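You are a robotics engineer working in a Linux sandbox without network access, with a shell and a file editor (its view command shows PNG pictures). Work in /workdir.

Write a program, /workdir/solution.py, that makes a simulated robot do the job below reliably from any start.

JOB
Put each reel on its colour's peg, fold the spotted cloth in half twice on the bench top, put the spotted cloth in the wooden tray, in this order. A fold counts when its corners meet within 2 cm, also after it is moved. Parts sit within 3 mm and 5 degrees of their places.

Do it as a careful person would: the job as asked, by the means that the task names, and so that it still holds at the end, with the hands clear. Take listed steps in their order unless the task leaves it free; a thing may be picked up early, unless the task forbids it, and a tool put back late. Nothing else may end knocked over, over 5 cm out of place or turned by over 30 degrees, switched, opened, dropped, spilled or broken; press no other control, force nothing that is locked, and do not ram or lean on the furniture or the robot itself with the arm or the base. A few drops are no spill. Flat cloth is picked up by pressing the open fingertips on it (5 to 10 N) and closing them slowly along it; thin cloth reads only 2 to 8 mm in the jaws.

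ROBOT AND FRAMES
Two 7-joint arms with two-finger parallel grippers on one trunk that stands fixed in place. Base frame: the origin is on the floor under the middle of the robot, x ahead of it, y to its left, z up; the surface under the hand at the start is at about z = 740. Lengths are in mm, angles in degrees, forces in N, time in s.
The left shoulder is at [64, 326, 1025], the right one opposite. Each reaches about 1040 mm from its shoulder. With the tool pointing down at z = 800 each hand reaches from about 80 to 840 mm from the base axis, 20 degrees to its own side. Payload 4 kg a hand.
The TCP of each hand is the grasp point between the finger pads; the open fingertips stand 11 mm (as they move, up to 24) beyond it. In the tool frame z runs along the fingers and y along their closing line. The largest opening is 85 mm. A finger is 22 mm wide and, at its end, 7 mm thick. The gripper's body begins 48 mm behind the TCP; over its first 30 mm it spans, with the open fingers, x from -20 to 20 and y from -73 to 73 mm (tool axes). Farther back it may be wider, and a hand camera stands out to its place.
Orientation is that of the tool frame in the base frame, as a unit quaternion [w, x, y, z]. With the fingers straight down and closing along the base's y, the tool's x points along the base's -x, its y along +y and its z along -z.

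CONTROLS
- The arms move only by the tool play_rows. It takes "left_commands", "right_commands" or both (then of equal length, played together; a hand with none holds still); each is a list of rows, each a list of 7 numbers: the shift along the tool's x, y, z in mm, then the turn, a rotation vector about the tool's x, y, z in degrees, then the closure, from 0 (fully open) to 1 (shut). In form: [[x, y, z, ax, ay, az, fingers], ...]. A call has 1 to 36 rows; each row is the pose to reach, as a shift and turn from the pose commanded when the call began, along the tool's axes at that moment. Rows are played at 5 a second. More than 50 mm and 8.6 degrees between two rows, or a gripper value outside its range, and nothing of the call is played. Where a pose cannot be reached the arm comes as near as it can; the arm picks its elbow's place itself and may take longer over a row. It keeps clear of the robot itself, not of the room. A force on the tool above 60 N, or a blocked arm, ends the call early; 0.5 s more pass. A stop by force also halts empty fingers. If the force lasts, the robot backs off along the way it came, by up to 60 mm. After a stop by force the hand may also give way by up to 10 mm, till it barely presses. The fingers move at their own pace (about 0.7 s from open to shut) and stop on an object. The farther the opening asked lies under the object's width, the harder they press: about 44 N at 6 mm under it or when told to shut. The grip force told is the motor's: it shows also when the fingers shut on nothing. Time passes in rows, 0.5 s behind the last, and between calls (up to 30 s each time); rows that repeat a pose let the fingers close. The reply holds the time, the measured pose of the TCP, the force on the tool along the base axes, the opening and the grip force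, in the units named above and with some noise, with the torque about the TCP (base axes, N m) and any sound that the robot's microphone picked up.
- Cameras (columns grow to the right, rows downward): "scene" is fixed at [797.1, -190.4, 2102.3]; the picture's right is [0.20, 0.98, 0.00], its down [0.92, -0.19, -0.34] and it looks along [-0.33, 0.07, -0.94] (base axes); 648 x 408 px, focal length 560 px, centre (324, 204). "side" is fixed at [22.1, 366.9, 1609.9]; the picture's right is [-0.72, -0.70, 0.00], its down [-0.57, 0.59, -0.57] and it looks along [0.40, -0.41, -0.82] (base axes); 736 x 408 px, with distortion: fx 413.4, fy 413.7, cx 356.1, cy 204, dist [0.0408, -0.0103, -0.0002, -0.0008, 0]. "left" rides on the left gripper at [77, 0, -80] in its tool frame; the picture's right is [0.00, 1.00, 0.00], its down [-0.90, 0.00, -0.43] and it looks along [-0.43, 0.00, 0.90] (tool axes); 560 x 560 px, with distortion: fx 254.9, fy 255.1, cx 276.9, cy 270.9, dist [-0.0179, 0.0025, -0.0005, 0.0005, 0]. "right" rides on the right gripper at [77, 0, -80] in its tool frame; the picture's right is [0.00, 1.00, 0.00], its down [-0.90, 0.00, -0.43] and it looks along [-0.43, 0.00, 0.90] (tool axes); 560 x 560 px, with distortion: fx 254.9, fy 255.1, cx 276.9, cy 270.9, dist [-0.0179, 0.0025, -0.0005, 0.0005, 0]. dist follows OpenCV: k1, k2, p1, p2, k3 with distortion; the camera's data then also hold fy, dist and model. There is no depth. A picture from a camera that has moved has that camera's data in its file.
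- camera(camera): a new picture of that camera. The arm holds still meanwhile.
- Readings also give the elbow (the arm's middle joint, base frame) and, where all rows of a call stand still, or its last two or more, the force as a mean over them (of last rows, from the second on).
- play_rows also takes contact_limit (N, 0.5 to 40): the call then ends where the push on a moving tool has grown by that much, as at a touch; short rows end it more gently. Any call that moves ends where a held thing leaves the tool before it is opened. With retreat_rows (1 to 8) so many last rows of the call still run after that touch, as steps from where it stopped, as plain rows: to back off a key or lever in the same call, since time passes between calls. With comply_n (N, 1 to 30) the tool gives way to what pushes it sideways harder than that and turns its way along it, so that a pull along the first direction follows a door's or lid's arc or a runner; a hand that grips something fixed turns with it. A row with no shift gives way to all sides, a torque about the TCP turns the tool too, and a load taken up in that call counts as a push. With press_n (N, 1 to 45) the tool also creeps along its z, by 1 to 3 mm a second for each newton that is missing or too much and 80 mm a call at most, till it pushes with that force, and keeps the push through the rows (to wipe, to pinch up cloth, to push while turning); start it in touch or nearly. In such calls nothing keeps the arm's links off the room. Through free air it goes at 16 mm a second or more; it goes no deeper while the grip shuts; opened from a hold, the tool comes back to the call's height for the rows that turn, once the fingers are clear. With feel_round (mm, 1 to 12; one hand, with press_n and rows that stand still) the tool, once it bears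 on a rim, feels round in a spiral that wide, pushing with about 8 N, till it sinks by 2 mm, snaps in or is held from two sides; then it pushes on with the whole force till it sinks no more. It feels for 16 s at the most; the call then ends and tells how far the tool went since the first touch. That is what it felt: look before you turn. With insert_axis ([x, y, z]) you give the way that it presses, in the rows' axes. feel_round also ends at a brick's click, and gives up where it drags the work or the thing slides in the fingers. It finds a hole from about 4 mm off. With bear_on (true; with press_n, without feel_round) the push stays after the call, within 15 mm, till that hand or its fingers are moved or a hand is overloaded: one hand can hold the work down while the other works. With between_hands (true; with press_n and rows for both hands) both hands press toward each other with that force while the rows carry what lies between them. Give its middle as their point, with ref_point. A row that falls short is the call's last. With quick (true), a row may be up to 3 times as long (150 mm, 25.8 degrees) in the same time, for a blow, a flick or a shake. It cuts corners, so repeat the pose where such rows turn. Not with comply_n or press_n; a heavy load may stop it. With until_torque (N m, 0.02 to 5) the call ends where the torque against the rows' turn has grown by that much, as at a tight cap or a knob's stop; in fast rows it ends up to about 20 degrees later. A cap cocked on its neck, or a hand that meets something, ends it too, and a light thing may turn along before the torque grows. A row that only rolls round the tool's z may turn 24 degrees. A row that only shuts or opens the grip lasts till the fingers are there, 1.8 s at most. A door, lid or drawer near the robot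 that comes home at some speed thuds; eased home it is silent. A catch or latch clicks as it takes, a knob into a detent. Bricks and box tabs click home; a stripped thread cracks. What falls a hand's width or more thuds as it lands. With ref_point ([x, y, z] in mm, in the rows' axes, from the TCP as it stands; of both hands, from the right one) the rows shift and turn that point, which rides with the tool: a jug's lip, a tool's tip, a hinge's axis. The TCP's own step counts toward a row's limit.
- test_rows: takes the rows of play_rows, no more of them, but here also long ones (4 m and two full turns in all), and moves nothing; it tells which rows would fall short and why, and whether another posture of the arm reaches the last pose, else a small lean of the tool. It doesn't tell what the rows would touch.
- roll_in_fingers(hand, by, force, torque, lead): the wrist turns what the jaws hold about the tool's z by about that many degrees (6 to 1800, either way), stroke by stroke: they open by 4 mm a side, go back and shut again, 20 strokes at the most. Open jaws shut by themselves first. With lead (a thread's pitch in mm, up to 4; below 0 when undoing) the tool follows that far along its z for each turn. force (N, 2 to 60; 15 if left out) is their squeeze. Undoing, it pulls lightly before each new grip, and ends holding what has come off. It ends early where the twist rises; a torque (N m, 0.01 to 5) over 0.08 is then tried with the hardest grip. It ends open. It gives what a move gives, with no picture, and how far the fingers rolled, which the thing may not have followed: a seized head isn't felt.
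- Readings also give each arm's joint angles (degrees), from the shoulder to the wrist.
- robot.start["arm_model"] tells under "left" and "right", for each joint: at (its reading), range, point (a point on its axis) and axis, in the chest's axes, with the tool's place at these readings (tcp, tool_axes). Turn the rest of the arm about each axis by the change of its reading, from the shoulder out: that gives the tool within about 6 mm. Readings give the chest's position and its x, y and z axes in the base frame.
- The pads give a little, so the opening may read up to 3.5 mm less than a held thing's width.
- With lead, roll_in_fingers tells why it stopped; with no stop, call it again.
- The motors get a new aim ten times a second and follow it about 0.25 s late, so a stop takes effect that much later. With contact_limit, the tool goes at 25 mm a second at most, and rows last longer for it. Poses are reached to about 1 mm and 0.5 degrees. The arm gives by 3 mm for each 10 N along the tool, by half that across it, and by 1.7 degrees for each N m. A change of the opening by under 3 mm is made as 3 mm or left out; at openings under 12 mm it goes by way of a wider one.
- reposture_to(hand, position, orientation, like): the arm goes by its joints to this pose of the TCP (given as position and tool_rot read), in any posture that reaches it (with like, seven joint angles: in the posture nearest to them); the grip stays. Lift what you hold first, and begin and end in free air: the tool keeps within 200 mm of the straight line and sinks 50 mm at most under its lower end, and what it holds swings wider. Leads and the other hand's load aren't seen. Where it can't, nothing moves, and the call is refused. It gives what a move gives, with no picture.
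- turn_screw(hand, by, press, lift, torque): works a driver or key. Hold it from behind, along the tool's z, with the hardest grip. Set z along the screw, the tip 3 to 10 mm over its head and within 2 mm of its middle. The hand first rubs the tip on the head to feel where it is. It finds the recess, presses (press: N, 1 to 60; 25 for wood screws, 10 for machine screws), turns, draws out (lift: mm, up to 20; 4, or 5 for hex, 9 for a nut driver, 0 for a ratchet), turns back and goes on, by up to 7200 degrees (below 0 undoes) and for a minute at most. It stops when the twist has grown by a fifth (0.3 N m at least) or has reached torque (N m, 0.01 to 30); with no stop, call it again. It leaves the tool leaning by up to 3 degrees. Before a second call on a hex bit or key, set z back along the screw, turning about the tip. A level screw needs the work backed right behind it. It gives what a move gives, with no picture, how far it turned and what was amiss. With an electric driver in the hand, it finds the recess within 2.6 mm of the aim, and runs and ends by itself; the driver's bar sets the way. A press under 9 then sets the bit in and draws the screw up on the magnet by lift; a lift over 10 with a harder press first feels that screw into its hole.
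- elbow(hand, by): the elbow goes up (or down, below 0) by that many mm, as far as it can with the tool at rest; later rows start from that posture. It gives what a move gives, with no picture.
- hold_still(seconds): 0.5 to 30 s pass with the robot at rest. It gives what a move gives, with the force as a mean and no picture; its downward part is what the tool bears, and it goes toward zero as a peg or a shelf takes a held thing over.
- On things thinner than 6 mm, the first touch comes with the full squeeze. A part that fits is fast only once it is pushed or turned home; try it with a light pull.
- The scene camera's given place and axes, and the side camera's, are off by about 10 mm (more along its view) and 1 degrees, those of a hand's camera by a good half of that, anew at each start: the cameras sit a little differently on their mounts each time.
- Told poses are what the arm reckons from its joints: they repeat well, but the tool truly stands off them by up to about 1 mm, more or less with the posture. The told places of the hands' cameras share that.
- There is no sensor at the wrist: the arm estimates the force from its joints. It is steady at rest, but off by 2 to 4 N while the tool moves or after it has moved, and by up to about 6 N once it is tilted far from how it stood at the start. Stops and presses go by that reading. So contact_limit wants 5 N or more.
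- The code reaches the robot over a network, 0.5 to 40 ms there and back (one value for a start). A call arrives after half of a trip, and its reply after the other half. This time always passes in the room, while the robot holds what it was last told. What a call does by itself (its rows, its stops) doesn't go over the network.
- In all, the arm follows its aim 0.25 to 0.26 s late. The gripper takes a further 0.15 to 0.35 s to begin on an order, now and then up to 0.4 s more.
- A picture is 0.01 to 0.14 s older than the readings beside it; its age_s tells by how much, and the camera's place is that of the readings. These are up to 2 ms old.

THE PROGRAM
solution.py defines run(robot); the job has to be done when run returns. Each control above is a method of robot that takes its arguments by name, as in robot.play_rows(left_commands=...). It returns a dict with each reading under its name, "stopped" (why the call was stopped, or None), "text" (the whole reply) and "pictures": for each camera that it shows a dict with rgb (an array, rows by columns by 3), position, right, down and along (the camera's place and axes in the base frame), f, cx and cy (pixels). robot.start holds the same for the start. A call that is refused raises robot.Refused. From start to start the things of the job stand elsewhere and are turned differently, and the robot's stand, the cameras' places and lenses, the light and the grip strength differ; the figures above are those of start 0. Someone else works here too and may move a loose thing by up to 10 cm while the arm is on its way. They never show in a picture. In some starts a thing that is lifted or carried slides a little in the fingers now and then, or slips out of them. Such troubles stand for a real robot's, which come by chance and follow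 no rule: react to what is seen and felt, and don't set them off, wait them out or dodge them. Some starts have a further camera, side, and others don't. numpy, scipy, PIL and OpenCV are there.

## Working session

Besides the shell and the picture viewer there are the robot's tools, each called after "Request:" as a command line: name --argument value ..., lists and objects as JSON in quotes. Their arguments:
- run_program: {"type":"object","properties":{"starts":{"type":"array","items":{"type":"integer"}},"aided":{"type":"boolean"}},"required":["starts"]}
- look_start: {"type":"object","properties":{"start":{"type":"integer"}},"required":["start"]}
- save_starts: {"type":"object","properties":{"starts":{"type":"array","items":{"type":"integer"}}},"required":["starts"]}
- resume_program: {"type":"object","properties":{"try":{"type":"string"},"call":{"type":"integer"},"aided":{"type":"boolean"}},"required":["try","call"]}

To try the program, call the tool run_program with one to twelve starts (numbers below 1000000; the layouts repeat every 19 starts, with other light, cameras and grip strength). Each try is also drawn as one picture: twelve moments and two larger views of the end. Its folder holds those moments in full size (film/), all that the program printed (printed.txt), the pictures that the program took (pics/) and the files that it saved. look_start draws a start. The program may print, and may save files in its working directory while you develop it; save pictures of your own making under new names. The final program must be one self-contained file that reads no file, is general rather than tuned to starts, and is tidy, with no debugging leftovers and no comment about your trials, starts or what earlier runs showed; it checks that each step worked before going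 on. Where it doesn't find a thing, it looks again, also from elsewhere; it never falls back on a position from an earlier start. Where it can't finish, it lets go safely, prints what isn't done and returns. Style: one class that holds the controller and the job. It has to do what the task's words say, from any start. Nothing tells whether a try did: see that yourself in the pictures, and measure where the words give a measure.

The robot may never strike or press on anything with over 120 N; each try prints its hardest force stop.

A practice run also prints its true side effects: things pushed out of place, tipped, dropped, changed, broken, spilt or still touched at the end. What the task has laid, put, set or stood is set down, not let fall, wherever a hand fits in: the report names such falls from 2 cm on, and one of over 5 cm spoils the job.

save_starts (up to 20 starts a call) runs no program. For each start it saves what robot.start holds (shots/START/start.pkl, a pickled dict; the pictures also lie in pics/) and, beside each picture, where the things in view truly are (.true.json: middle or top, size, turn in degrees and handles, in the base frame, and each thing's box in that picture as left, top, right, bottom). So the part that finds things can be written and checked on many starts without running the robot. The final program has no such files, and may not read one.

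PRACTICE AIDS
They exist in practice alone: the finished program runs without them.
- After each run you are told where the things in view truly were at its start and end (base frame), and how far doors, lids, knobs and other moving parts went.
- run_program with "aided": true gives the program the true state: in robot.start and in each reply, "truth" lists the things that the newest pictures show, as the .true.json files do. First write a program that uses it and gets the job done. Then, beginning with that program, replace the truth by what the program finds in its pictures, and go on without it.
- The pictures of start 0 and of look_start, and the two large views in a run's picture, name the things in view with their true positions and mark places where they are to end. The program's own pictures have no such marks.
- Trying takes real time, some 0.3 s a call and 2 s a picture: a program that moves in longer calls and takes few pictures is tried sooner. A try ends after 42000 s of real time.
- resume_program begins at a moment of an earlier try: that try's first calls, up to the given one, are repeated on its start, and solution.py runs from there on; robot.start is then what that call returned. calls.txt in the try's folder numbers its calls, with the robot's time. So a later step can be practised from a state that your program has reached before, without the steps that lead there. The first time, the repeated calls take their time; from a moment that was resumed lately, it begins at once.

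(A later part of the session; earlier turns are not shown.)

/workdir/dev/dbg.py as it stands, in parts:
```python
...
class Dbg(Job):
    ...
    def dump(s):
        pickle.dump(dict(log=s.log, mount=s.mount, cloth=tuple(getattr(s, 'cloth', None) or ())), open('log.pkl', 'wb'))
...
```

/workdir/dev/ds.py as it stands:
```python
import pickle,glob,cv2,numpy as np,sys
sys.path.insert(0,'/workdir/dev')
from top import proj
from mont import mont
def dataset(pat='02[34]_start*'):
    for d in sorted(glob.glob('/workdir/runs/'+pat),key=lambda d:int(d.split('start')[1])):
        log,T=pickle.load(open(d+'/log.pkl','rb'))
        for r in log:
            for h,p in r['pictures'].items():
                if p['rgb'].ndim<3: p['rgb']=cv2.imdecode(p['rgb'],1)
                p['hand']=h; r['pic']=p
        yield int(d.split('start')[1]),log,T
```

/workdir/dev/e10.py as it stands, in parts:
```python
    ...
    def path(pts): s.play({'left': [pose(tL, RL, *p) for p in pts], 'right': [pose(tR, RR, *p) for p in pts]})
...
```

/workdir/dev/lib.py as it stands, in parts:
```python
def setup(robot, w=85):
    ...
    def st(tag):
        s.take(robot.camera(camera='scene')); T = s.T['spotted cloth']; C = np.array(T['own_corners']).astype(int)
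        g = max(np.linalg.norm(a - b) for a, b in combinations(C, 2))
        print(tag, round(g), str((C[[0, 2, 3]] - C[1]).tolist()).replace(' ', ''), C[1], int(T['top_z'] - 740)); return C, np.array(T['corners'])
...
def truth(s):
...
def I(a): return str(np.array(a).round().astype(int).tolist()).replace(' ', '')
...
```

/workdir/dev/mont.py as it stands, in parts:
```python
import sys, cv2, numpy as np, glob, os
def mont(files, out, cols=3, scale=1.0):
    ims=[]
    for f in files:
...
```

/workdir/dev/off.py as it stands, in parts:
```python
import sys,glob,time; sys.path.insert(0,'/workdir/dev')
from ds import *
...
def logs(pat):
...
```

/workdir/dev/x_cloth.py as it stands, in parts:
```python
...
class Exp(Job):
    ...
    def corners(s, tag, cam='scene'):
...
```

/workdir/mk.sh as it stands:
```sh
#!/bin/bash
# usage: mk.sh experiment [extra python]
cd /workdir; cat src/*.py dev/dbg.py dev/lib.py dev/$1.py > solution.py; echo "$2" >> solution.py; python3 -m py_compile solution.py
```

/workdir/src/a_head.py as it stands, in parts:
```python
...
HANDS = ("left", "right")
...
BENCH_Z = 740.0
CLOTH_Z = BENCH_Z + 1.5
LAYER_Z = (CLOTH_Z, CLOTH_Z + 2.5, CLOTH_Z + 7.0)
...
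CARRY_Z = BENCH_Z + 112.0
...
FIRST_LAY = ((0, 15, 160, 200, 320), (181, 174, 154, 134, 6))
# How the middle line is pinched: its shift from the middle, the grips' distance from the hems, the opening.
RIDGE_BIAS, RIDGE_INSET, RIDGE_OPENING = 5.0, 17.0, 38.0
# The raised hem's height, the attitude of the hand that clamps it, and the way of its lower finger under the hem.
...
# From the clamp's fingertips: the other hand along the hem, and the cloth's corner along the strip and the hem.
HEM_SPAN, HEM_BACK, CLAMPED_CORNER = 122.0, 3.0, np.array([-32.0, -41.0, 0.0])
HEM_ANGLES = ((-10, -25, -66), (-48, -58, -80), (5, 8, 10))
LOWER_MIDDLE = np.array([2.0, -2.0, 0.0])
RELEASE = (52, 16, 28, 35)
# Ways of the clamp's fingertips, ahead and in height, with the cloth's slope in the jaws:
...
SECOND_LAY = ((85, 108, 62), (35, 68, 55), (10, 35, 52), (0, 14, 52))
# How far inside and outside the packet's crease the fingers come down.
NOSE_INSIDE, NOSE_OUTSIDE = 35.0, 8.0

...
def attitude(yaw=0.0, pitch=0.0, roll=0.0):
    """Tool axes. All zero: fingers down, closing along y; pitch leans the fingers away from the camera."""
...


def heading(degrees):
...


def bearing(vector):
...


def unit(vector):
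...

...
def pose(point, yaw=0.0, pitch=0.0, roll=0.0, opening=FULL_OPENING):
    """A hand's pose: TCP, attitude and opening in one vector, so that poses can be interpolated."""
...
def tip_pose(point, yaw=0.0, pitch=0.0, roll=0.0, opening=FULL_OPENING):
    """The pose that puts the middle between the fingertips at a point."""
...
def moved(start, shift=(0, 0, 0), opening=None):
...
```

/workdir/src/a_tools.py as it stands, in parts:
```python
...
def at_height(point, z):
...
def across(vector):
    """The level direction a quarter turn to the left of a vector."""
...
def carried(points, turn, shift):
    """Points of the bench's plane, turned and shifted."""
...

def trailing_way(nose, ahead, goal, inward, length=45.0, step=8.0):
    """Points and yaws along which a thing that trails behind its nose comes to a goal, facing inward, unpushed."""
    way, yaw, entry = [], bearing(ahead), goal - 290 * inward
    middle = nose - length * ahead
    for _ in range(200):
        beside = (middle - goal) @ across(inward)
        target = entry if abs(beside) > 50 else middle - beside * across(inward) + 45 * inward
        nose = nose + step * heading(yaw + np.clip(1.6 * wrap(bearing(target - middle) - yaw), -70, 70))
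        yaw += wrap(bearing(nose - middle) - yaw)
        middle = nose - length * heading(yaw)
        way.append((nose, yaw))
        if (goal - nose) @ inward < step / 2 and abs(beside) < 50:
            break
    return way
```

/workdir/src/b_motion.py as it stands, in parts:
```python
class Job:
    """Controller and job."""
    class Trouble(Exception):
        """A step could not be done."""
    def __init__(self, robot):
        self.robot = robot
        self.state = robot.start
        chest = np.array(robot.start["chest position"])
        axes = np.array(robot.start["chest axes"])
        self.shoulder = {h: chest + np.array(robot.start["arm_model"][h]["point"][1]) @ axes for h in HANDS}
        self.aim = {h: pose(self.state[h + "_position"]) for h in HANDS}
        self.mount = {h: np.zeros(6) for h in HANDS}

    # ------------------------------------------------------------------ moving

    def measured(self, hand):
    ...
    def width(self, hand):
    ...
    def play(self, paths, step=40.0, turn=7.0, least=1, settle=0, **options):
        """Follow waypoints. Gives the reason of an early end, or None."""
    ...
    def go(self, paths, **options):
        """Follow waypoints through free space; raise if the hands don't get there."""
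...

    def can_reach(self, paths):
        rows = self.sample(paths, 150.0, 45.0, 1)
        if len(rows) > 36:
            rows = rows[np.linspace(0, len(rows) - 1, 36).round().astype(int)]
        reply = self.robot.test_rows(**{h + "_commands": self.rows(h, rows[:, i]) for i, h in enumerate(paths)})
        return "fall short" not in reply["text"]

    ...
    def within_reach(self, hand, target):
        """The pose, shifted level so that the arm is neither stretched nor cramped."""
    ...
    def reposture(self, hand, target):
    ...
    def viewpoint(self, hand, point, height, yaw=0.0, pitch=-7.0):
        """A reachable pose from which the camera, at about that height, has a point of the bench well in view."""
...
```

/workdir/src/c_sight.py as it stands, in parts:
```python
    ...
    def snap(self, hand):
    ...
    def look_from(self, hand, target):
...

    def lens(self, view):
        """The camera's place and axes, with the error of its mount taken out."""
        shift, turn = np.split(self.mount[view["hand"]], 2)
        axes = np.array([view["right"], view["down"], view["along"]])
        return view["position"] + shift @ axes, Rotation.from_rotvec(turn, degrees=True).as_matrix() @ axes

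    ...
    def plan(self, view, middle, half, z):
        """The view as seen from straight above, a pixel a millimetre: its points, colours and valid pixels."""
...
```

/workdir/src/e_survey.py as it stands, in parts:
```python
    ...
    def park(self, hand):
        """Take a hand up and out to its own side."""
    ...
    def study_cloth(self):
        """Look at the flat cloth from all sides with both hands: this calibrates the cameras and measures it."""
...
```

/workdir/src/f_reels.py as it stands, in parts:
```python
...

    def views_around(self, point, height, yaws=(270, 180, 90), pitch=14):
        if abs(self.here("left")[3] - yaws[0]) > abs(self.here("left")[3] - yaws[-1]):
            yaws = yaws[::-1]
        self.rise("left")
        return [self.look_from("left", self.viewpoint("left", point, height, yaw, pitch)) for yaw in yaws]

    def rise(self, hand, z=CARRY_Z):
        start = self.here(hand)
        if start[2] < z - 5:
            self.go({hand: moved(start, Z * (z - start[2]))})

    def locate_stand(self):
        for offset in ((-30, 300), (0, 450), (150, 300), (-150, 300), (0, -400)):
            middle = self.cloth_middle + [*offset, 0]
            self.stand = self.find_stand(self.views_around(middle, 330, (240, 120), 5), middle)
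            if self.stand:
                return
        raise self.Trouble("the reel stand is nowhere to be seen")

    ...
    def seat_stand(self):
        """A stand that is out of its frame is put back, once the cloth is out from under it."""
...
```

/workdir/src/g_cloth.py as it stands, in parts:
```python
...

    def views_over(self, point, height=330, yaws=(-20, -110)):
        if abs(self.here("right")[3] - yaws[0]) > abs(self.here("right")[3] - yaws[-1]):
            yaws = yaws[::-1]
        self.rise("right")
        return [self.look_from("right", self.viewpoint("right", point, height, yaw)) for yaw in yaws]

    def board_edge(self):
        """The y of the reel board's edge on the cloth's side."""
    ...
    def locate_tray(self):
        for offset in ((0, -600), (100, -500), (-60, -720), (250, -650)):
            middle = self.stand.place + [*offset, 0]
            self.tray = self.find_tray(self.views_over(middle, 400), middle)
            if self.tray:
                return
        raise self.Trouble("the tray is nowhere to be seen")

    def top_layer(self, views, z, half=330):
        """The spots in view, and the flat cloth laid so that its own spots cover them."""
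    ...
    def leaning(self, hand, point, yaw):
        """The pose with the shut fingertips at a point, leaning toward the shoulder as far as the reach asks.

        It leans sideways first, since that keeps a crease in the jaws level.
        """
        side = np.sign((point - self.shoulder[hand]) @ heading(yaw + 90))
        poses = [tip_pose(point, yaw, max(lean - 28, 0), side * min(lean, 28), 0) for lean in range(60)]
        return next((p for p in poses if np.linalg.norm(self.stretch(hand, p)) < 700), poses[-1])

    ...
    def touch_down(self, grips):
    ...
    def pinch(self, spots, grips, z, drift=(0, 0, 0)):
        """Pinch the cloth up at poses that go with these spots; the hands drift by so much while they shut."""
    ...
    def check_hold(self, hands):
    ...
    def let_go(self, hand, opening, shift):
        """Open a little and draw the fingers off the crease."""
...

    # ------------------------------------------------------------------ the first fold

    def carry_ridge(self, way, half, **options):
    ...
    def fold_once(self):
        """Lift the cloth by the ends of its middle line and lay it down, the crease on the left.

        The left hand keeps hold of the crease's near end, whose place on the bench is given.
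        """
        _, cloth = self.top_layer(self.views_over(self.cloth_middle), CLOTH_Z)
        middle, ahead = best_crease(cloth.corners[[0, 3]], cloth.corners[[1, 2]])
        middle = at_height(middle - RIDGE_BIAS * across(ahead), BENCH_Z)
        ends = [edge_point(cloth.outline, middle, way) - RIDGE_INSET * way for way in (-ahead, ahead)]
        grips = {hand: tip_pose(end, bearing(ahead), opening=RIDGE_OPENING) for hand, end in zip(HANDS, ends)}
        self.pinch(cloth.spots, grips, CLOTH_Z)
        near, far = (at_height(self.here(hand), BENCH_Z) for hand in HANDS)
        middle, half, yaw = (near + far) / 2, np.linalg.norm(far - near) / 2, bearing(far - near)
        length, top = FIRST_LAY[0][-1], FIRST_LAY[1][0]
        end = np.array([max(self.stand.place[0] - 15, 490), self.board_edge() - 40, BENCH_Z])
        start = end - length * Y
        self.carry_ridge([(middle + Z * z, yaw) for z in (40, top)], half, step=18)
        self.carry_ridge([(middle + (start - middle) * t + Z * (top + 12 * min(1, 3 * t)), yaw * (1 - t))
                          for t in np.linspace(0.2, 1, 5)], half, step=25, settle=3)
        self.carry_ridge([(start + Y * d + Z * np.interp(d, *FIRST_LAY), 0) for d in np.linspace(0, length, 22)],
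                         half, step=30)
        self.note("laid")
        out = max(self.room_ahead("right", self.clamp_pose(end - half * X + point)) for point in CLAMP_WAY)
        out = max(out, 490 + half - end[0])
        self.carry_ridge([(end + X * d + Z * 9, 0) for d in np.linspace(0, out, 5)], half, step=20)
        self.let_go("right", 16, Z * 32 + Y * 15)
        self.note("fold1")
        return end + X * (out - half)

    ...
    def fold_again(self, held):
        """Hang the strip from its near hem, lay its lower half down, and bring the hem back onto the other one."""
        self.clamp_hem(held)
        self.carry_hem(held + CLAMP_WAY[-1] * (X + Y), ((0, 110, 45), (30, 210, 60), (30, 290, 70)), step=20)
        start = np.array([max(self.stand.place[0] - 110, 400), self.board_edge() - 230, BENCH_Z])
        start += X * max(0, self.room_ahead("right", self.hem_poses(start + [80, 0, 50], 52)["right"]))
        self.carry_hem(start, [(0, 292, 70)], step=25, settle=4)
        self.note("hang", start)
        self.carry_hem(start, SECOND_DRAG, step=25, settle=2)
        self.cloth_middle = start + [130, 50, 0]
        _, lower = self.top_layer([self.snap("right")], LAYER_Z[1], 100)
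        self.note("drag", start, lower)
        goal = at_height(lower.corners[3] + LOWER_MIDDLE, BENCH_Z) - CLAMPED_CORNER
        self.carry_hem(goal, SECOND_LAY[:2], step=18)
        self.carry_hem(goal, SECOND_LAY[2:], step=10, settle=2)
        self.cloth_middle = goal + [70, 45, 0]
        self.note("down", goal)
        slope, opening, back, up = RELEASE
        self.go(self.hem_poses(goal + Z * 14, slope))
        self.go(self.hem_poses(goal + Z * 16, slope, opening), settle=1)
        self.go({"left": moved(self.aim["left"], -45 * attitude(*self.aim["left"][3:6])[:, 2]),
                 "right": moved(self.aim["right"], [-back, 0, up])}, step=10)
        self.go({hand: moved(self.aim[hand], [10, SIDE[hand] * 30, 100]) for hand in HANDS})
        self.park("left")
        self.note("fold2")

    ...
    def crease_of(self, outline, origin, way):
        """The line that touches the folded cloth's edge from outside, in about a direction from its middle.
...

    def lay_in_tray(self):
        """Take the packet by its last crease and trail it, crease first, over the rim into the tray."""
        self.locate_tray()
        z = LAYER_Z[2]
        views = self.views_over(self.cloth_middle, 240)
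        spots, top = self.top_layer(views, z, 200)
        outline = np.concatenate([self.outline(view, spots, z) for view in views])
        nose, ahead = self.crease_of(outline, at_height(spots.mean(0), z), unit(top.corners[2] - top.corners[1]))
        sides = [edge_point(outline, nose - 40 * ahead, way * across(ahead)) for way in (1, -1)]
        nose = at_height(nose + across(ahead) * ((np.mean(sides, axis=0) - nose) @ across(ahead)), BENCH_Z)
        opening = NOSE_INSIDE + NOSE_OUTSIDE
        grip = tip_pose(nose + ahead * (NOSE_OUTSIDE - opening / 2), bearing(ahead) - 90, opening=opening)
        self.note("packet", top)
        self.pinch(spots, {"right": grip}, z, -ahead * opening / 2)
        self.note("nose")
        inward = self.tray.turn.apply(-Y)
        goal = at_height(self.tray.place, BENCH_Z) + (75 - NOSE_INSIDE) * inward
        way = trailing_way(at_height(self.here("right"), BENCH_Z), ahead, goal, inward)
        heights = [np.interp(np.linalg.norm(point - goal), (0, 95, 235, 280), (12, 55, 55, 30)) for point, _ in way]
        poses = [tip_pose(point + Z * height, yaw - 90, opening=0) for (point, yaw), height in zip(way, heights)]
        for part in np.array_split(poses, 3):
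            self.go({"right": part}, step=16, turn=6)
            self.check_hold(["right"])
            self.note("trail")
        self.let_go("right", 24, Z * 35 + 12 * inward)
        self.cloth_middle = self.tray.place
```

View /workdir/view/a.png

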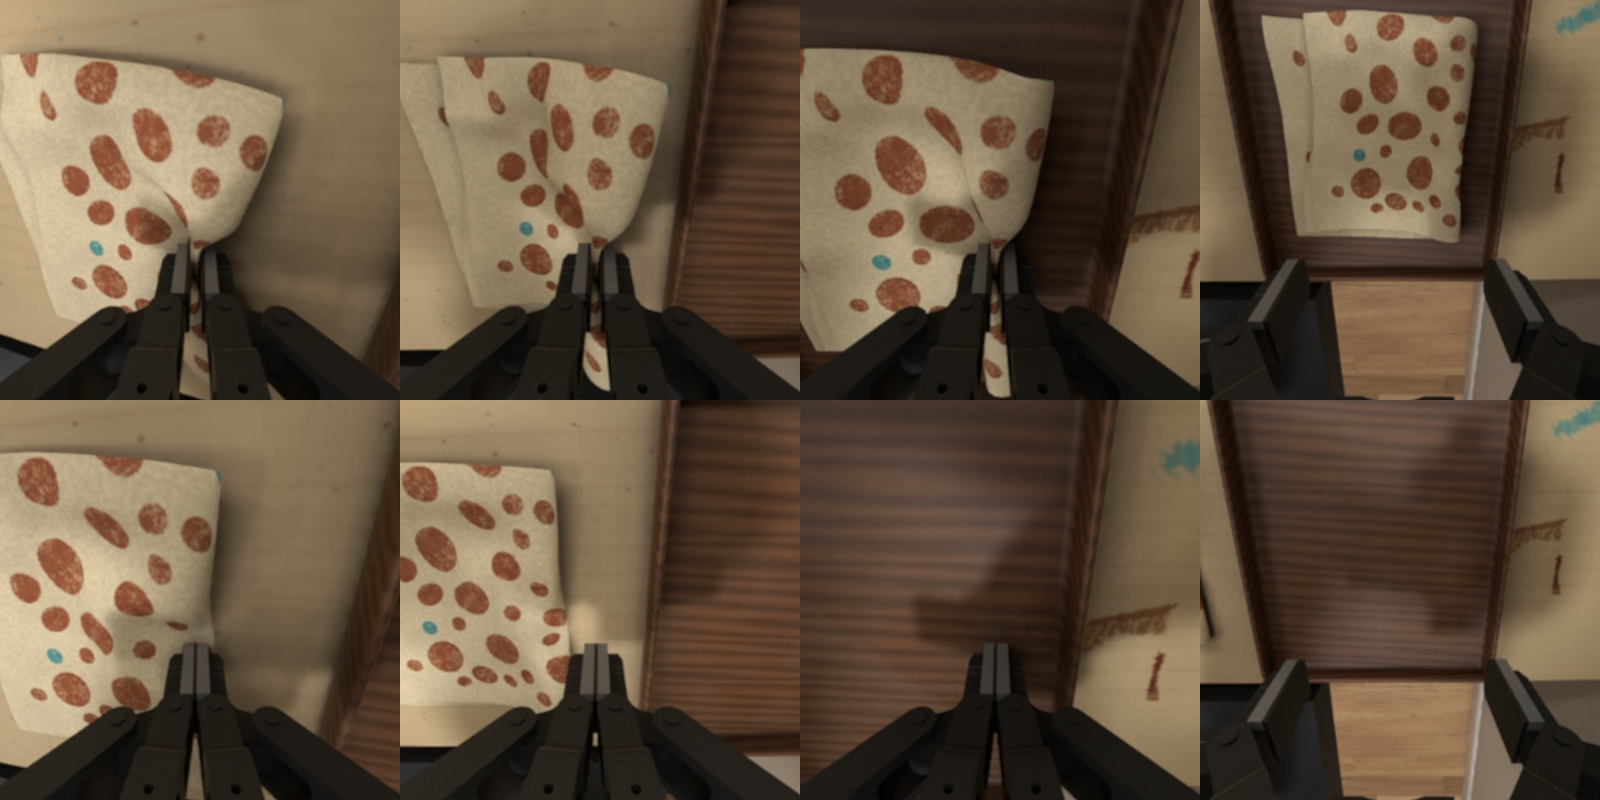

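```bash
cd /workdir; cp src/g_cloth.py dev/old_g_cloth2.txt; python3 - <<'EOF'
import re
def sub(f, a, b):
    s = open(f).read(); assert s.count(a) == 1, (f, a, s.count(a)); open(f, 'w').write(s.replace(a, b))
h = 'src/a_head.py'
sub(h, '''# How the middle line is pinched: its shift from the middle, the grips' distance from the hems, the opening.
RIDGE_BIAS, RIDGE_INSET, RIDGE_OPENING = 5.0, 17.0, 38.0''', '''# How the middle line is pinched: its shift and turn, the grips' distance from the hems, the opening.
RIDGE_BIAS, RIDGE_SKEW, RIDGE_INSET, RIDGE_OPENING = 4.5, 0.9, 17.0, 38.0''')
sub(h, '122.0, 3.0, np', '122.0, 15.0, np')
sub(h, 'LOWER_MIDDLE = np.array([2.0, -2.0, 0.0])\nRELEASE = (52, 16, 28, 35)', 'LOWER_MIDDLE = np.array([0.0, -5.0, 0.0])\nRELEASE = (72, 22, 30, 20)')
sub(h, '''# How far inside and outside the packet's crease the fingers come down.
NOSE_INSIDE, NOSE_OUTSIDE = 35.0, 8.0''', '''# How far inside and outside the packet's last crease the fingers come down, and the roll that grounds the outer one.
NOSE_INSIDE, NOSE_OUTSIDE, NOSE_ROLL = 16.0, 8.0, -9.0
# The packet's half length, and its crease's distance from the tray's middle before it is lifted in.
PACKET_HALF, RUN_UP = 75.0, 167.0
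# The fingertips' height over the bench at so many millimetres before the crease's place in the tray.
OVER_RIM = ((0, 60, 110, 215, 235), (13, 45, 58, 58, 30))''')
s = open('src/a_tools.py').read()
s = s[:s.index('\n\ndef trailing_way')]
s = re.sub(r'def mirrored\(.*?\n\n\n', '', s, flags=re.S, count=1)
open('src/a_tools.py', 'w').write(s)
b = 'src/b_motion.py'
sub(b, '''        self.mount = {h: np.zeros(6) for h in HANDS}
''', '''        self.mount = {h: np.zeros(6) for h in HANDS}
        self.cloth = self.cloth_middle = self.stand = self.tray = self.held = None
        self.reels, self.seated = {}, []
''')
sub('src/c_sight.py', '''    def lens(self, view):''', '''    def look_down(self, hand, point, height, yaws, pitch=-7.0):
        """Views of a point of the bench from several sides. Where the way is barred, the arm changes its posture."""
        if abs(self.here(hand)[3] - yaws[0]) > abs(self.here(hand)[3] - yaws[-1]):
            yaws = yaws[::-1]
        self.rise(hand)
        views = []
        for yaw in yaws:
            target = self.viewpoint(hand, point, height, yaw, pitch)
            if not self.can_reach({hand: target}):
                self.reposture(hand, target)
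            views.append(self.look_from(hand, target))
        return views

    def lens(self, view):''')
f = 'src/f_reels.py'
sub(f, '''    def views_around(self, point, height, yaws=(270, 180, 90), pitch=14):
        if abs(self.here("left")[3] - yaws[0]) > abs(self.here("left")[3] - yaws[-1]):
            yaws = yaws[::-1]
        self.rise("left")
        return [self.look_from("left", self.viewpoint("left", point, height, yaw, pitch)) for yaw in yaws]

    def rise(self, hand, z=CARRY_Z):
        start = self.here(hand)
        if start[2] < z - 5:
            self.go({hand: moved(start, Z * (z - start[2]))})
''', '''    def views_around(self, point, height):
        return self.look_down("left", point, height, (270, 180, 90), 14)
''')
sub(f, 'self.views_around(middle, 330, (240, 120), 5)', 'self.look_down("left", middle, 330, (240, 120), 5)')
sub(b, '''    def can_reach(self, paths):''', '''    def rise(self, hand):
        start = self.here(hand)
        if start[2] < CARRY_Z - 5:
            self.go({hand: moved(start, Z * (CARRY_Z - start[2]))})

    def can_reach(self, paths):''')
g = 'src/g_cloth.py'
s = open(g).read()
s = s[:s.index('    def lay_in_tray(self):')] + '''    def look_at_packet(self, yaws):
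        """The twice folded cloth: its top spots, the middle of its last crease, and that crease's outward normal."""
        z = LAYER_Z[2]
        views = self.look_down("right", self.cloth_middle, 240, yaws)
        spots, top = self.top_layer(views, z, 220)
        outline = np.concatenate([self.outline(view, spots, z) for view in views])
        nose, ahead = self.crease_of(outline, at_height(spots.mean(0), z), unit(top.corners[2] - top.corners[1]))
        middle = top.corners[1] + (top.corners[0] - top.corners[1]) / 4
        nose = at_height(nose + across(ahead) * ((middle - nose) @ across(ahead)), BENCH_Z)
        self.cloth_middle = nose - PACKET_HALF * ahead
        self.note("packet", top, ahead)
        return spots, nose, ahead

    def slide_packet(self, ahead, middle, inward):
        """Press on the packet, turn its crease to face inward and slide it to a place. Its layers move as one."""
        start = tip_pose(self.cloth_middle + 5 * Z, bearing(ahead) - 90, opening=76)
        self.go({"right": [moved(start, Z * 90), moved(start, Z * 22)]}, settle=1)
        self.touch_down({"right": start})
        start = self.here("right")
        end = pose(at_height(middle, start[2]), bearing(inward) - 90, opening=76)
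        stop = self.play({"right": [pose((start[:3] + end[:3]) / 2, *end[3:]), end]}, step=12, turn=5, press_n=7)
        self.go({"right": moved(self.here("right"), Z * 40)}, step=15)
        self.cloth_middle = at_height(self.here("right"), BENCH_Z)
        if stop:
            raise self.Trouble(f"the cloth does not slide ({stop})")

    def trail_packet(self, spots, nose, ahead, inside):
        """Pinch the packet's crease and trail the packet behind it over the rim into the tray."""
        inward, opening = self.tray.turn.apply(-Y), inside + NOSE_OUTSIDE
        grip = tip_pose(nose + ahead * (NOSE_OUTSIDE - opening / 2) + 3 * Z, bearing(ahead) - 90, 0, NOSE_ROLL, opening)
        self.pinch(spots, {"right": grip}, LAYER_Z[2], -ahead * opening / 2)
        self.note("nose", ahead)
        goal = at_height(self.tray.place, BENCH_Z) + (PACKET_HALF - 8) * inward
        back = nose - inside * ahead - goal
        way = [tip_pose(goal + t * back + Z * np.interp(t * np.linalg.norm(back), *OVER_RIM), bearing(inward) - 90,
                        opening=0) for t in np.linspace(0.96, 0, 18)]
        for part in (way[:6], way[6:]):
            self.go({"right": part}, step=16)
            self.cloth_middle = at_height(self.here("right"), BENCH_Z) - PACKET_HALF * inward
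            self.check_hold(["right"])
        self.let_go("right", 20, Z * 35 + 10 * inward)

    def lay_in_tray(self):
        inside = NOSE_INSIDE
        for _ in range(8):
            try:
                self.locate_tray()
                spots, nose, ahead = self.look_at_packet((-90, -180))
                inward = self.tray.turn.apply(-Y)
                beside, before = self.tray.turn.inv().apply(self.cloth_middle - self.tray.place)[:2]
                if abs(beside) < 30 and abs(before) < 30:
                    return
                if before > RUN_UP and (abs(beside) > 15 or before > RUN_UP + PACKET_HALF + 25 or ahead @ inward < 0.99):
                    self.slide_packet(ahead, self.tray.place - (RUN_UP + PACKET_HALF) * inward, inward)
                else:
                    self.trail_packet(spots, nose, ahead, inside)
            except self.Trouble as trouble:
                print(f"Trying again: {trouble}.")
                inside += 3
                self.set_down()
        raise self.Trouble("the cloth is not in the tray")
'''
open(g, 'w').write(s)
sub(g, '''    def views_over(self, point, height=330, yaws=(-20, -110)):
        if abs(self.here("right")[3] - yaws[0]) > abs(self.here("right")[3] - yaws[-1]):
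            yaws = yaws[::-1]
        self.rise("right")
        return [self.look_from("right", self.viewpoint("right", point, height, yaw)) for yaw in yaws]

''', '')
sub(g, 'self.views_over(middle, 400)', 'self.look_down("right", middle, 400, (-90, -180))')
sub(g, 'self.views_over(self.cloth_middle), CLOTH_Z', 'self.look_down("right", self.cloth_middle, 330, (-110, -20)), CLOTH_Z')
sub(g, '''        It leans sideways first, since that keeps a crease in the jaws level.
''', '''        It leans sideways first, since that keeps a crease in the jaws level. The left hand always leans, to keep
        its wrist clear of the right arm.
''')
sub(g, '''        poses = [tip_pose(point, yaw, max(lean - 28, 0), side * min(lean, 28), 0) for lean in range(60)]''',
 '''        poses = [tip_pose(point, yaw, max(lean - 28, 0), side * min(lean, 28), 0)
                 for lean in range(25 if hand == "left" else 0, 60)]''')
sub(g, '''        middle = at_height(middle - RIDGE_BIAS * across(ahead), BENCH_Z)
''', '''        middle, ahead = at_height(middle - RIDGE_BIAS * across(ahead), BENCH_Z), heading(bearing(ahead) + RIDGE_SKEW)
''')
sub(g, 'start + [80, 0, 50], 52', 'start + [60, -10, 40], 52')
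sub(g, '''        self.note("down", goal)
''', '')
sub(g, '''    # ------------------------------------------------------------------ the first fold
''', '''    def set_down(self):
        """Lower whatever the hands hold, open them and take them up."""
        shut = [hand for hand in HANDS if self.aim[hand][6] < 30 and self.width(hand) > 0.35]
        if shut:
            drop = min(self.here(hand)[2] for hand in shut) - BENCH_Z - 45
            self.play({hand: moved(self.here(hand), -Z * max(drop, 0)) for hand in shut}, step=10, contact_limit=10)
            self.play({hand: moved(self.here(hand), opening=self.width(hand) + 20) for hand in shut}, settle=1)
        for hand in HANDS:
            here = self.here(hand)
            if here[2] < CARRY_Z or hand in shut:
                back = moved(here, -40 * attitude(*here[3:6])[:, 2])
                self.play({hand: [back, self.within_reach(hand, moved(back, Z * 80))]}, step=15)

    # ------------------------------------------------------------------ the first fold
''')
open('src/h_main.py', 'w').write('''
    # ------------------------------------------------------------------ the whole job

    def fold_cloth(self):
        for _ in range(4):
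            try:
                self.park("left")
                return self.fold_again(self.fold_once())
            except self.Trouble as trouble:
                print(f"Trying again: {trouble}.")
                self.set_down()
        raise self.Trouble("the cloth could not be folded")

    def place_reels(self):
        self.study_cloth()
        self.locate_stand()
        self.seat_stand()
        self.put_reels()

    def work(self):
        steps = [("the reels on their pegs", self.place_reels), ("the cloth folded twice", self.fold_cloth),
                 ("the cloth in the tray", self.lay_in_tray)]
        try:
            while steps:
                steps[0][1]()
                del steps[0]
        except (self.Trouble, self.robot.Refused) as trouble:
            self.set_down()
            print(f"Stopped: {trouble}. Not done: {', '.join(name for name, _ in steps)}.")
        else:
            print("Done.")


def run(robot):
    Job(robot).work()
''')
EOF
cat > dev/x_w.py <<'EOF'
class W(Dbg):
    def gap(s, turn=0):
        C = truth(s)[0]; g = max(np.linalg.norm(a - b) for a, b in combinations(C, 2))
        return f"G{g:.0f}{I(carried(C[[0, 2, 3]] - C[1], np.exp(-1j * np.radians(turn)), 0)[:, :2])}"
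    def note(s, tag, *a):
        p = lambda *t: print(*t, end=' ')
        if tag == 'hold': s.ws.append(min(a[0]))
        if tag == 'snap': s.snap('right')
        if tag == 'fold1': C = truth(s)[0]; p('F1' + I((C[[1, 2]] - C[[0, 3]])[:, :2]))
        if tag == 'drag': C = truth(s)[0]; p('e' + I((C[[2, 3]] - a[1].corners[3])[:, :2]))
        if tag == 'packet': p(s.gap(bearing(a[1])))
        if tag == 'nose': s.snap('right'); p('N', s.width('right'))
    def put_reels(s):
        if globals().get('REELS', 0): Job.put_reels(s)
    def set_down(s):
        import sys, traceback; e = sys.exc_info()[1]
        if e: print([f.name + str(f.lineno) for f in traceback.extract_tb(e.__traceback__)[1:-1]], [l[:200] for l in s.state['text'].split('\n') if 'reach' in l])
        if globals().get('HALT', 1) and 'not where' not in str(e) and 'trail_packet' not in traceback.format_exc(): raise SystemExit
        Job.set_down(s)
def run(robot):
    s = W(robot); s.ws = []
    if 'VARIANTS' in globals():
        key = round(float(np.dot(robot.start['pictures']['scene']['position'], [1, 3, 7])), 1)
        v = VARIANTS[KEYS.get(key, 0) % len(VARIANTS)]; print(str(v).replace("'", '').replace(' ', ''), end=' '); globals().update(v)
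    try: s.work()
    except SystemExit: pass
    finally: s.dump(); print('wmin', min(s.ws, default=0))
EOF
./mk.sh x_w
```

```text
(no output)
```

Request:
run_program --starts '[0,1,15,18,3]' --aided true

```text
start 0: the program ran to its end; ended at 133 s after 76 calls; force stops 0; side effects: cover cloth is still touched; picture: runs/078_start0/film.png
truly, at the start (base frame, mm): red waxed thread reel middle [431.0, 271.0, 769.0], turned -25.0 degrees; yellow waxed thread reel middle [553.0, 245.0, 769.0], turned -90.0 degrees; blue waxed thread reel middle [354.0, 322.0, 754.0], turned 174.0 degrees; green waxed thread reel middle [299.0, 238.0, 769.0], turned -101.0 degrees; black waxed thread reel middle [426.0, 216.0, 769.0], turned -104.0 degrees; spotted cloth middle [501.0, -94.0, 741.0], its own corners [[370.0, 112.0, 741.0], [327.0, -248.0, 741.0], [624.0, -292.0, 741.0], [667.0, 68.0, 742.0]], 100% lying open; bench top top [635.0, -155.0, 740.0], turned -90.0 degrees; sewing tray top [391.0, -423.0, 745.0], turned -95.0 degrees; reel board middle [435.0, 200.0, 747.0], turned -90.0 degrees; reel stand middle [435.0, 160.0, 771.0], turned -90.0 degrees; wooden tray middle [391.0, -423.0, 752.0], turned -95.0 degrees
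truly, at the end (base frame, mm): red waxed thread reel middle [431.0, 271.0, 769.0], turned -25.0 degrees; yellow waxed thread reel middle [553.0, 245.0, 769.0], turned -90.0 degrees; blue waxed thread reel middle [354.0, 322.0, 754.0], turned 174.0 degrees; green waxed thread reel middle [299.0, 238.0, 769.0], turned -101.0 degrees; black waxed thread reel middle [426.0, 216.0, 769.0], turned -104.0 degrees; spotted cloth middle [520.0, 21.0, 865.0], its own corners [[484.0, -68.0, 1007.0], [495.0, -60.0, 1010.0], [554.0, -69.0, 742.0], [550.0, -62.0, 741.0]], 14% lying open; bench top top [635.0, -155.0, 740.0], turned -90.0 degrees; sewing tray top [391.0, -423.0, 745.0], turned -95.0 degrees; reel stand middle [435.0, 160.0, 771.0], turned -90.0 degrees; reel board middle [435.0, 200.0, 747.0], turned -90.0 degrees
F1[[7,2],[6,-7]] Trying again: a move ended early (out of reach).
['fold_again1183', 'carry_hem1177'] ['right hand out of reach, approached as far as the arm can: row 17 (row 17: joint 7 at its end (1 is at the shoulder); short by 9.0 mm and 1.0 degrees)']
wmin 2.0

start 1: the program ran to its end; ended at 225 s after 146 calls; force stops 0; side effects: none; picture: runs/078_start1/film.png
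truly, at the start (base frame, mm): red waxed thread reel middle [313.0, 4.0, 754.0], turned -89.0 degrees; yellow waxed thread reel middle [478.0, 118.0, 769.0], turned -160.0 degrees; blue waxed thread reel middle [329.0, 127.0, 760.0], turned -171.0 degrees; green waxed thread reel middle [423.0, 154.0, 764.0], turned 129.0 degrees; black waxed thread reel middle [534.0, 74.0, 769.0], turned -113.0 degrees; spotted cloth middle [568.0, -244.0, 741.0], its own corners [[479.0, -20.0, 757.0], [368.0, -361.0, 741.0], [650.0, -462.0, 741.0], [761.0, -118.0, 742.0]], 100% lying open; bench top top [685.0, -305.0, 740.0], turned -90.0 degrees; sewing tray top [491.0, -572.0, 745.0], turned -90.0 degrees; reel stand middle [485.0, 10.0, 771.0], turned -90.0 degrees; reel board middle [485.0, 50.0, 747.0], turned -90.0 degrees; wooden tray middle [491.0, -572.0, 752.0], turned -90.0 degrees
truly, at the end (base frame, mm): red waxed thread reel middle [313.0, 4.0, 754.0], turned -89.0 degrees; yellow waxed thread reel middle [478.0, 118.0, 769.0], turned -160.0 degrees; blue waxed thread reel middle [329.0, 127.0, 760.0], turned -171.0 degrees; green waxed thread reel middle [423.0, 154.0, 764.0], turned 129.0 degrees; black waxed thread reel middle [534.0, 74.0, 769.0], turned -113.0 degrees; spotted cloth middle [475.0, -575.0, 750.0], its own corners [[385.0, -488.0, 746.0], [407.0, -497.0, 750.0], [383.0, -515.0, 746.0], [394.0, -506.0, 747.0]], 27% lying open; bench top top [685.0, -305.0, 740.0], turned -90.0 degrees; sewing tray top [491.0, -572.0, 745.0], turned -90.0 degrees; wooden tray middle [491.0, -572.0, 752.0], turned -90.0 degrees; reel board middle [485.0, 50.0, 747.0], turned -90.0 degrees; reel stand middle [485.0, 10.0, 771.0], turned -90.0 degrees;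 teal t-shirt middle [679.0, -796.0, 772.0], its own corners (two of the hem, then the upper outer ends) [[592.0, -803.0, 742.0], [664.0, -791.0, 741.0], [725.0, -894.0, 741.0], [620.0, -720.0, 741.0]], the middle of its top edge [766.0, -819.0, 742.0], 21% lying open
F1[[3,19],[2,-6]] e[[11,-9],[2,1]] G41[[-1,-26],[30,-28],[20,-19]] G39[[-3,-25],[29,-26],[20,-16]] N 6.8 G30[[-11,-21],[15,-26],[8,-14]] Done.
wmin 2.0

start 15: the program ran to its end; ended at 137 s after 77 calls; force stops 0; side effects: cover cloth is still touched; picture: runs/078_start15/film.png
truly, at the start (base frame, mm): red waxed thread reel middle [535.0, 245.0, 769.0], turned -90.0 degrees; yellow waxed thread reel middle [579.0, 317.0, 755.0], turned -11.0 degrees; blue waxed thread reel middle [427.0, 211.0, 769.0], turned -176.0 degrees; green waxed thread reel middle [480.0, 211.0, 769.0], turned 164.0 degrees; black waxed thread reel middle [666.0, 222.0, 769.0], turned -171.0 degrees; spotted cloth middle [588.0, -108.0, 741.0], its own corners [[496.0, 115.0, 751.0], [390.0, -228.0, 741.0], [673.0, -325.0, 741.0], [779.0, 21.0, 742.0]], 100% lying open; bench top top [735.0, -155.0, 740.0], turned -90.0 degrees; sewing tray top [511.0, -425.0, 745.0], turned -93.0 degrees; reel stand middle [535.0, 160.0, 771.0], turned -90.0 degrees; reel board middle [535.0, 200.0, 747.0], turned -90.0 degrees; wooden tray middle [511.0, -425.0, 752.0], turned -93.0 degrees
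truly, at the end (base frame, mm): red waxed thread reel middle [535.0, 245.0, 769.0], turned -90.0 degrees; yellow waxed thread reel middle [579.0, 317.0, 755.0], turned -11.0 degrees; blue waxed thread reel middle [427.0, 211.0, 769.0], turned -176.0 degrees; green waxed thread reel middle [480.0, 211.0, 769.0], turned 164.0 degrees; black waxed thread reel middle [666.0, 222.0, 769.0], turned -171.0 degrees; spotted cloth middle [509.0, 16.0, 869.0], its own corners [[478.0, -70.0, 1016.0], [490.0, -56.0, 1018.0], [564.0, -73.0, 741.0], [534.0, -69.0, 741.0]], 14% lying open; bench top top [735.0, -155.0, 740.0], turned -90.0 degrees; sewing tray top [511.0, -425.0, 745.0], turned -93.0 degrees; reel stand middle [535.0, 160.0, 771.0], turned -90.0 degrees; reel board middle [535.0, 200.0, 747.0], turned -90.0 degrees
F1[[11,4],[10,-8]] Trying again: a move ended early (out of reach).
['fold_again1183', 'carry_hem1177'] ['right hand out of reach, approached as far as the arm can: row 17 (row 17: joint 6, 7 at its end (1 is at the shoulder); short by 6.0 mm and 1.0 degrees)']
wmin 1.7

start 18: the program ran to its end; ended at 254 s after 172 calls; force stops 0; side effects: none; picture: runs/078_start18/film.png
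truly, at the start (base frame, mm): red waxed thread reel middle [535.0, 95.0, 769.0], turned -90.0 degrees; yellow waxed thread reel middle [538.0, 173.0, 754.0], turned -1.0 degrees; blue waxed thread reel middle [379.0, 146.0, 760.0], turned 69.0 degrees; green waxed thread reel middle [647.0, 77.0, 769.0], turned -173.0 degrees; black waxed thread reel middle [459.0, 117.0, 769.0], turned -6.0 degrees; spotted cloth middle [526.0, -290.0, 742.0], its own corners [[465.0, -55.0, 741.0], [313.0, -384.0, 740.0], [586.0, -471.0, 795.0], [733.0, -188.0, 742.0]], 100% lying open; bench top top [735.0, -305.0, 740.0], turned -90.0 degrees; sewing tray top [497.0, -576.0, 745.0], turned -95.0 degrees; reel stand middle [535.0, 10.0, 771.0], turned -90.0 degrees; reel board middle [535.0, 50.0, 747.0], turned -90.0 degrees; wooden tray middle [497.0, -576.0, 752.0], turned -95.0 degrees
truly, at the end (base frame, mm): red waxed thread reel middle [535.0, 95.0, 769.0], turned -90.0 degrees; yellow waxed thread reel middle [538.0, 173.0, 754.0], turned -1.0 degrees; blue waxed thread reel middle [379.0, 146.0, 760.0], turned 69.0 degrees; green waxed thread reel middle [647.0, 77.0, 769.0], turned -173.0 degrees; black waxed thread reel middle [459.0, 117.0, 769.0], turned -6.0 degrees; spotted cloth middle [501.0, -575.0, 750.0], its own corners [[429.0, -478.0, 748.0], [412.0, -525.0, 752.0], [424.0, -490.0, 746.0], [430.0, -492.0, 748.0]], 29% lying open; bench top top [735.0, -305.0, 740.0], turned -90.0 degrees; sewing tray top [497.0, -576.0, 745.0], turned -95.0 degrees; wooden tray middle [497.0, -576.0, 752.0], turned -95.0 degrees; reel board middle [535.0, 50.0, 747.0], turned -90.0 degrees; reel stand middle [535.0, 10.0, 771.0], turned -90.0 degrees; teal t-shirt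 middle [729.0, -796.0, 772.0], its own corners (two of the hem, then the upper outer ends) [[642.0, -803.0, 742.0], [714.0, -791.0, 741.0], [775.0, -894.0, 741.0], [670.0, -720.0, 741.0]], the middle of its top edge [816.0, -819.0, 742.0], 21% lying open
F1[[5,5],[5,-6]] e[[-1,-4],[0,1]] G16[[-11,-6],[3,-7],[4,-2]] G17[[-12,-4],[4,-7],[5,0]] N 0.7 Trying again: the cloth is not in the fingers.
['trail_packet1258'] []
G33[[-31,6],[-17,4],[-16,9]] N 2.0 G50[[-46,21],[-34,15],[-31,21]] Done.
wmin 0.0

start 3: the program ran to its end; ended at 225 s after 147 calls; force stops 0; side effects: none; picture: runs/078_start3/film.png
truly, at the start (base frame, mm): red waxed thread reel middle [385.0, 145.0, 769.0], turned -90.0 degrees; yellow waxed thread reel middle [543.0, 57.0, 760.0], turned -76.0 degrees; blue waxed thread reel middle [217.0, 138.0, 754.0], turned -93.0 degrees; green waxed thread reel middle [313.0, 200.0, 760.0], turned -44.0 degrees; black waxed thread reel middle [444.0, 145.0, 769.0], turned -90.0 degrees; spotted cloth middle [462.0, -204.0, 741.0], its own corners [[321.0, -5.0, 741.0], [295.0, -366.0, 741.0], [594.0, -396.0, 741.0], [620.0, -35.0, 742.0]], 100% lying open; bench top top [585.0, -255.0, 740.0], turned -90.0 degrees; sewing tray top [384.0, -513.0, 745.0], turned -85.0 degrees; reel stand middle [385.0, 60.0, 771.0], turned -90.0 degrees; reel board middle [385.0, 100.0, 747.0], turned -90.0 degrees; wooden tray middle [384.0, -513.0, 752.0], turned -85.0 degrees
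truly, at the end (base frame, mm): red waxed thread reel middle [385.0, 145.0, 769.0], turned -90.0 degrees; yellow waxed thread reel middle [543.0, 57.0, 760.0], turned -76.0 degrees; blue waxed thread reel middle [217.0, 138.0, 754.0], turned -93.0 degrees; green waxed thread reel middle [313.0, 200.0, 760.0], turned -44.0 degrees; black waxed thread reel middle [444.0, 145.0, 769.0], turned -90.0 degrees; spotted cloth middle [397.0, -515.0, 749.0], its own corners [[311.0, -433.0, 747.0], [308.0, -456.0, 751.0], [322.0, -429.0, 746.0], [327.0, -429.0, 748.0]], 29% lying open; bench top top [585.0, -255.0, 740.0], turned -90.0 degrees; sewing tray top [384.0, -513.0, 745.0], turned -85.0 degrees; wooden tray middle [384.0, -513.0, 752.0], turned -85.0 degrees; reel board middle [385.0, 100.0, 747.0], turned -90.0 degrees; reel stand middle [385.0, 60.0, 771.0], turned -90.0 degrees; teal t-shirt middle [579.0, -746.0, 772.0], its own corners (two of the hem, then the upper outer ends) [[492.0, -753.0, 742.0], [564.0, -741.0, 741.0], [624.0, -844.0, 741.0], [520.0, -670.0, 741.0]], the middle of its top edge [666.0, -769.0, 742.0], 21% lying open
F1[[4,4],[4,-6]] e[[-2,-2],[-2,4]] G24[[-13,-2],[-18,12],[-17,17]] G24[[-14,-1],[-17,11],[-17,16]] N 3.3 G33[[-23,1],[-28,12],[-29,17]] Done.
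wmin 1.5
```

```bash
cd /workdir; cat > dev/pk2.py <<'EOF'
import sys; sys.path.insert(0,'/workdir/dev')
from off import *
from mont import mont
def over(s,v,half=125,sc=1.6):
    C=np.array(v['truth']['spotted cloth']['own_corners']); m=np.array(v['truth']['spotted cloth']['centre'])
    P,rgb,valid=s.plan(v,m,half,m[2]); im=cv2.resize(((rgb-30)*1.3).clip(0,255).astype(np.uint8)[:,:,::-1],None,fx=sc,fy=sc,interpolation=cv2.INTER_CUBIC)
    px=lambda p:tuple(((p[1::-1]-P[0,0,1::-1]+.5)*sc).astype(int).tolist())
    for k,p in enumerate(C): cv2.putText(im,str(k),px(p),0,0.4,(255,0,0),1); cv2.circle(im,px(p),1,(255,0,0),-1)
    return im
ims=[]
for n,s,L in logs(sys.argv[1]):
    ok=[v for v in L if 'spotted cloth' in v['truth'] and np.ptp(np.array(v['truth']['spotted cloth']['own_corners']),axis=0).max()<90 and 960<v['position'][2]<1000 and v['hand']=='right' and v['width']>10]
    for i in eval(sys.argv[2]):
        if -len(ok)<=i<len(ok): im=over(s,ok[i]); cv2.putText(im,f'{n}:{i}',(330,390),0,0.5,(0,0,255),1); ims.append(im)
mont(ims,'/workdir/view/a.png',int(sys.argv[3]) if len(sys.argv)>3 else 4,1)
EOF
python3 dev/pk2.py '078*' '[0,-1]' 3
```

```text
(no output)
```

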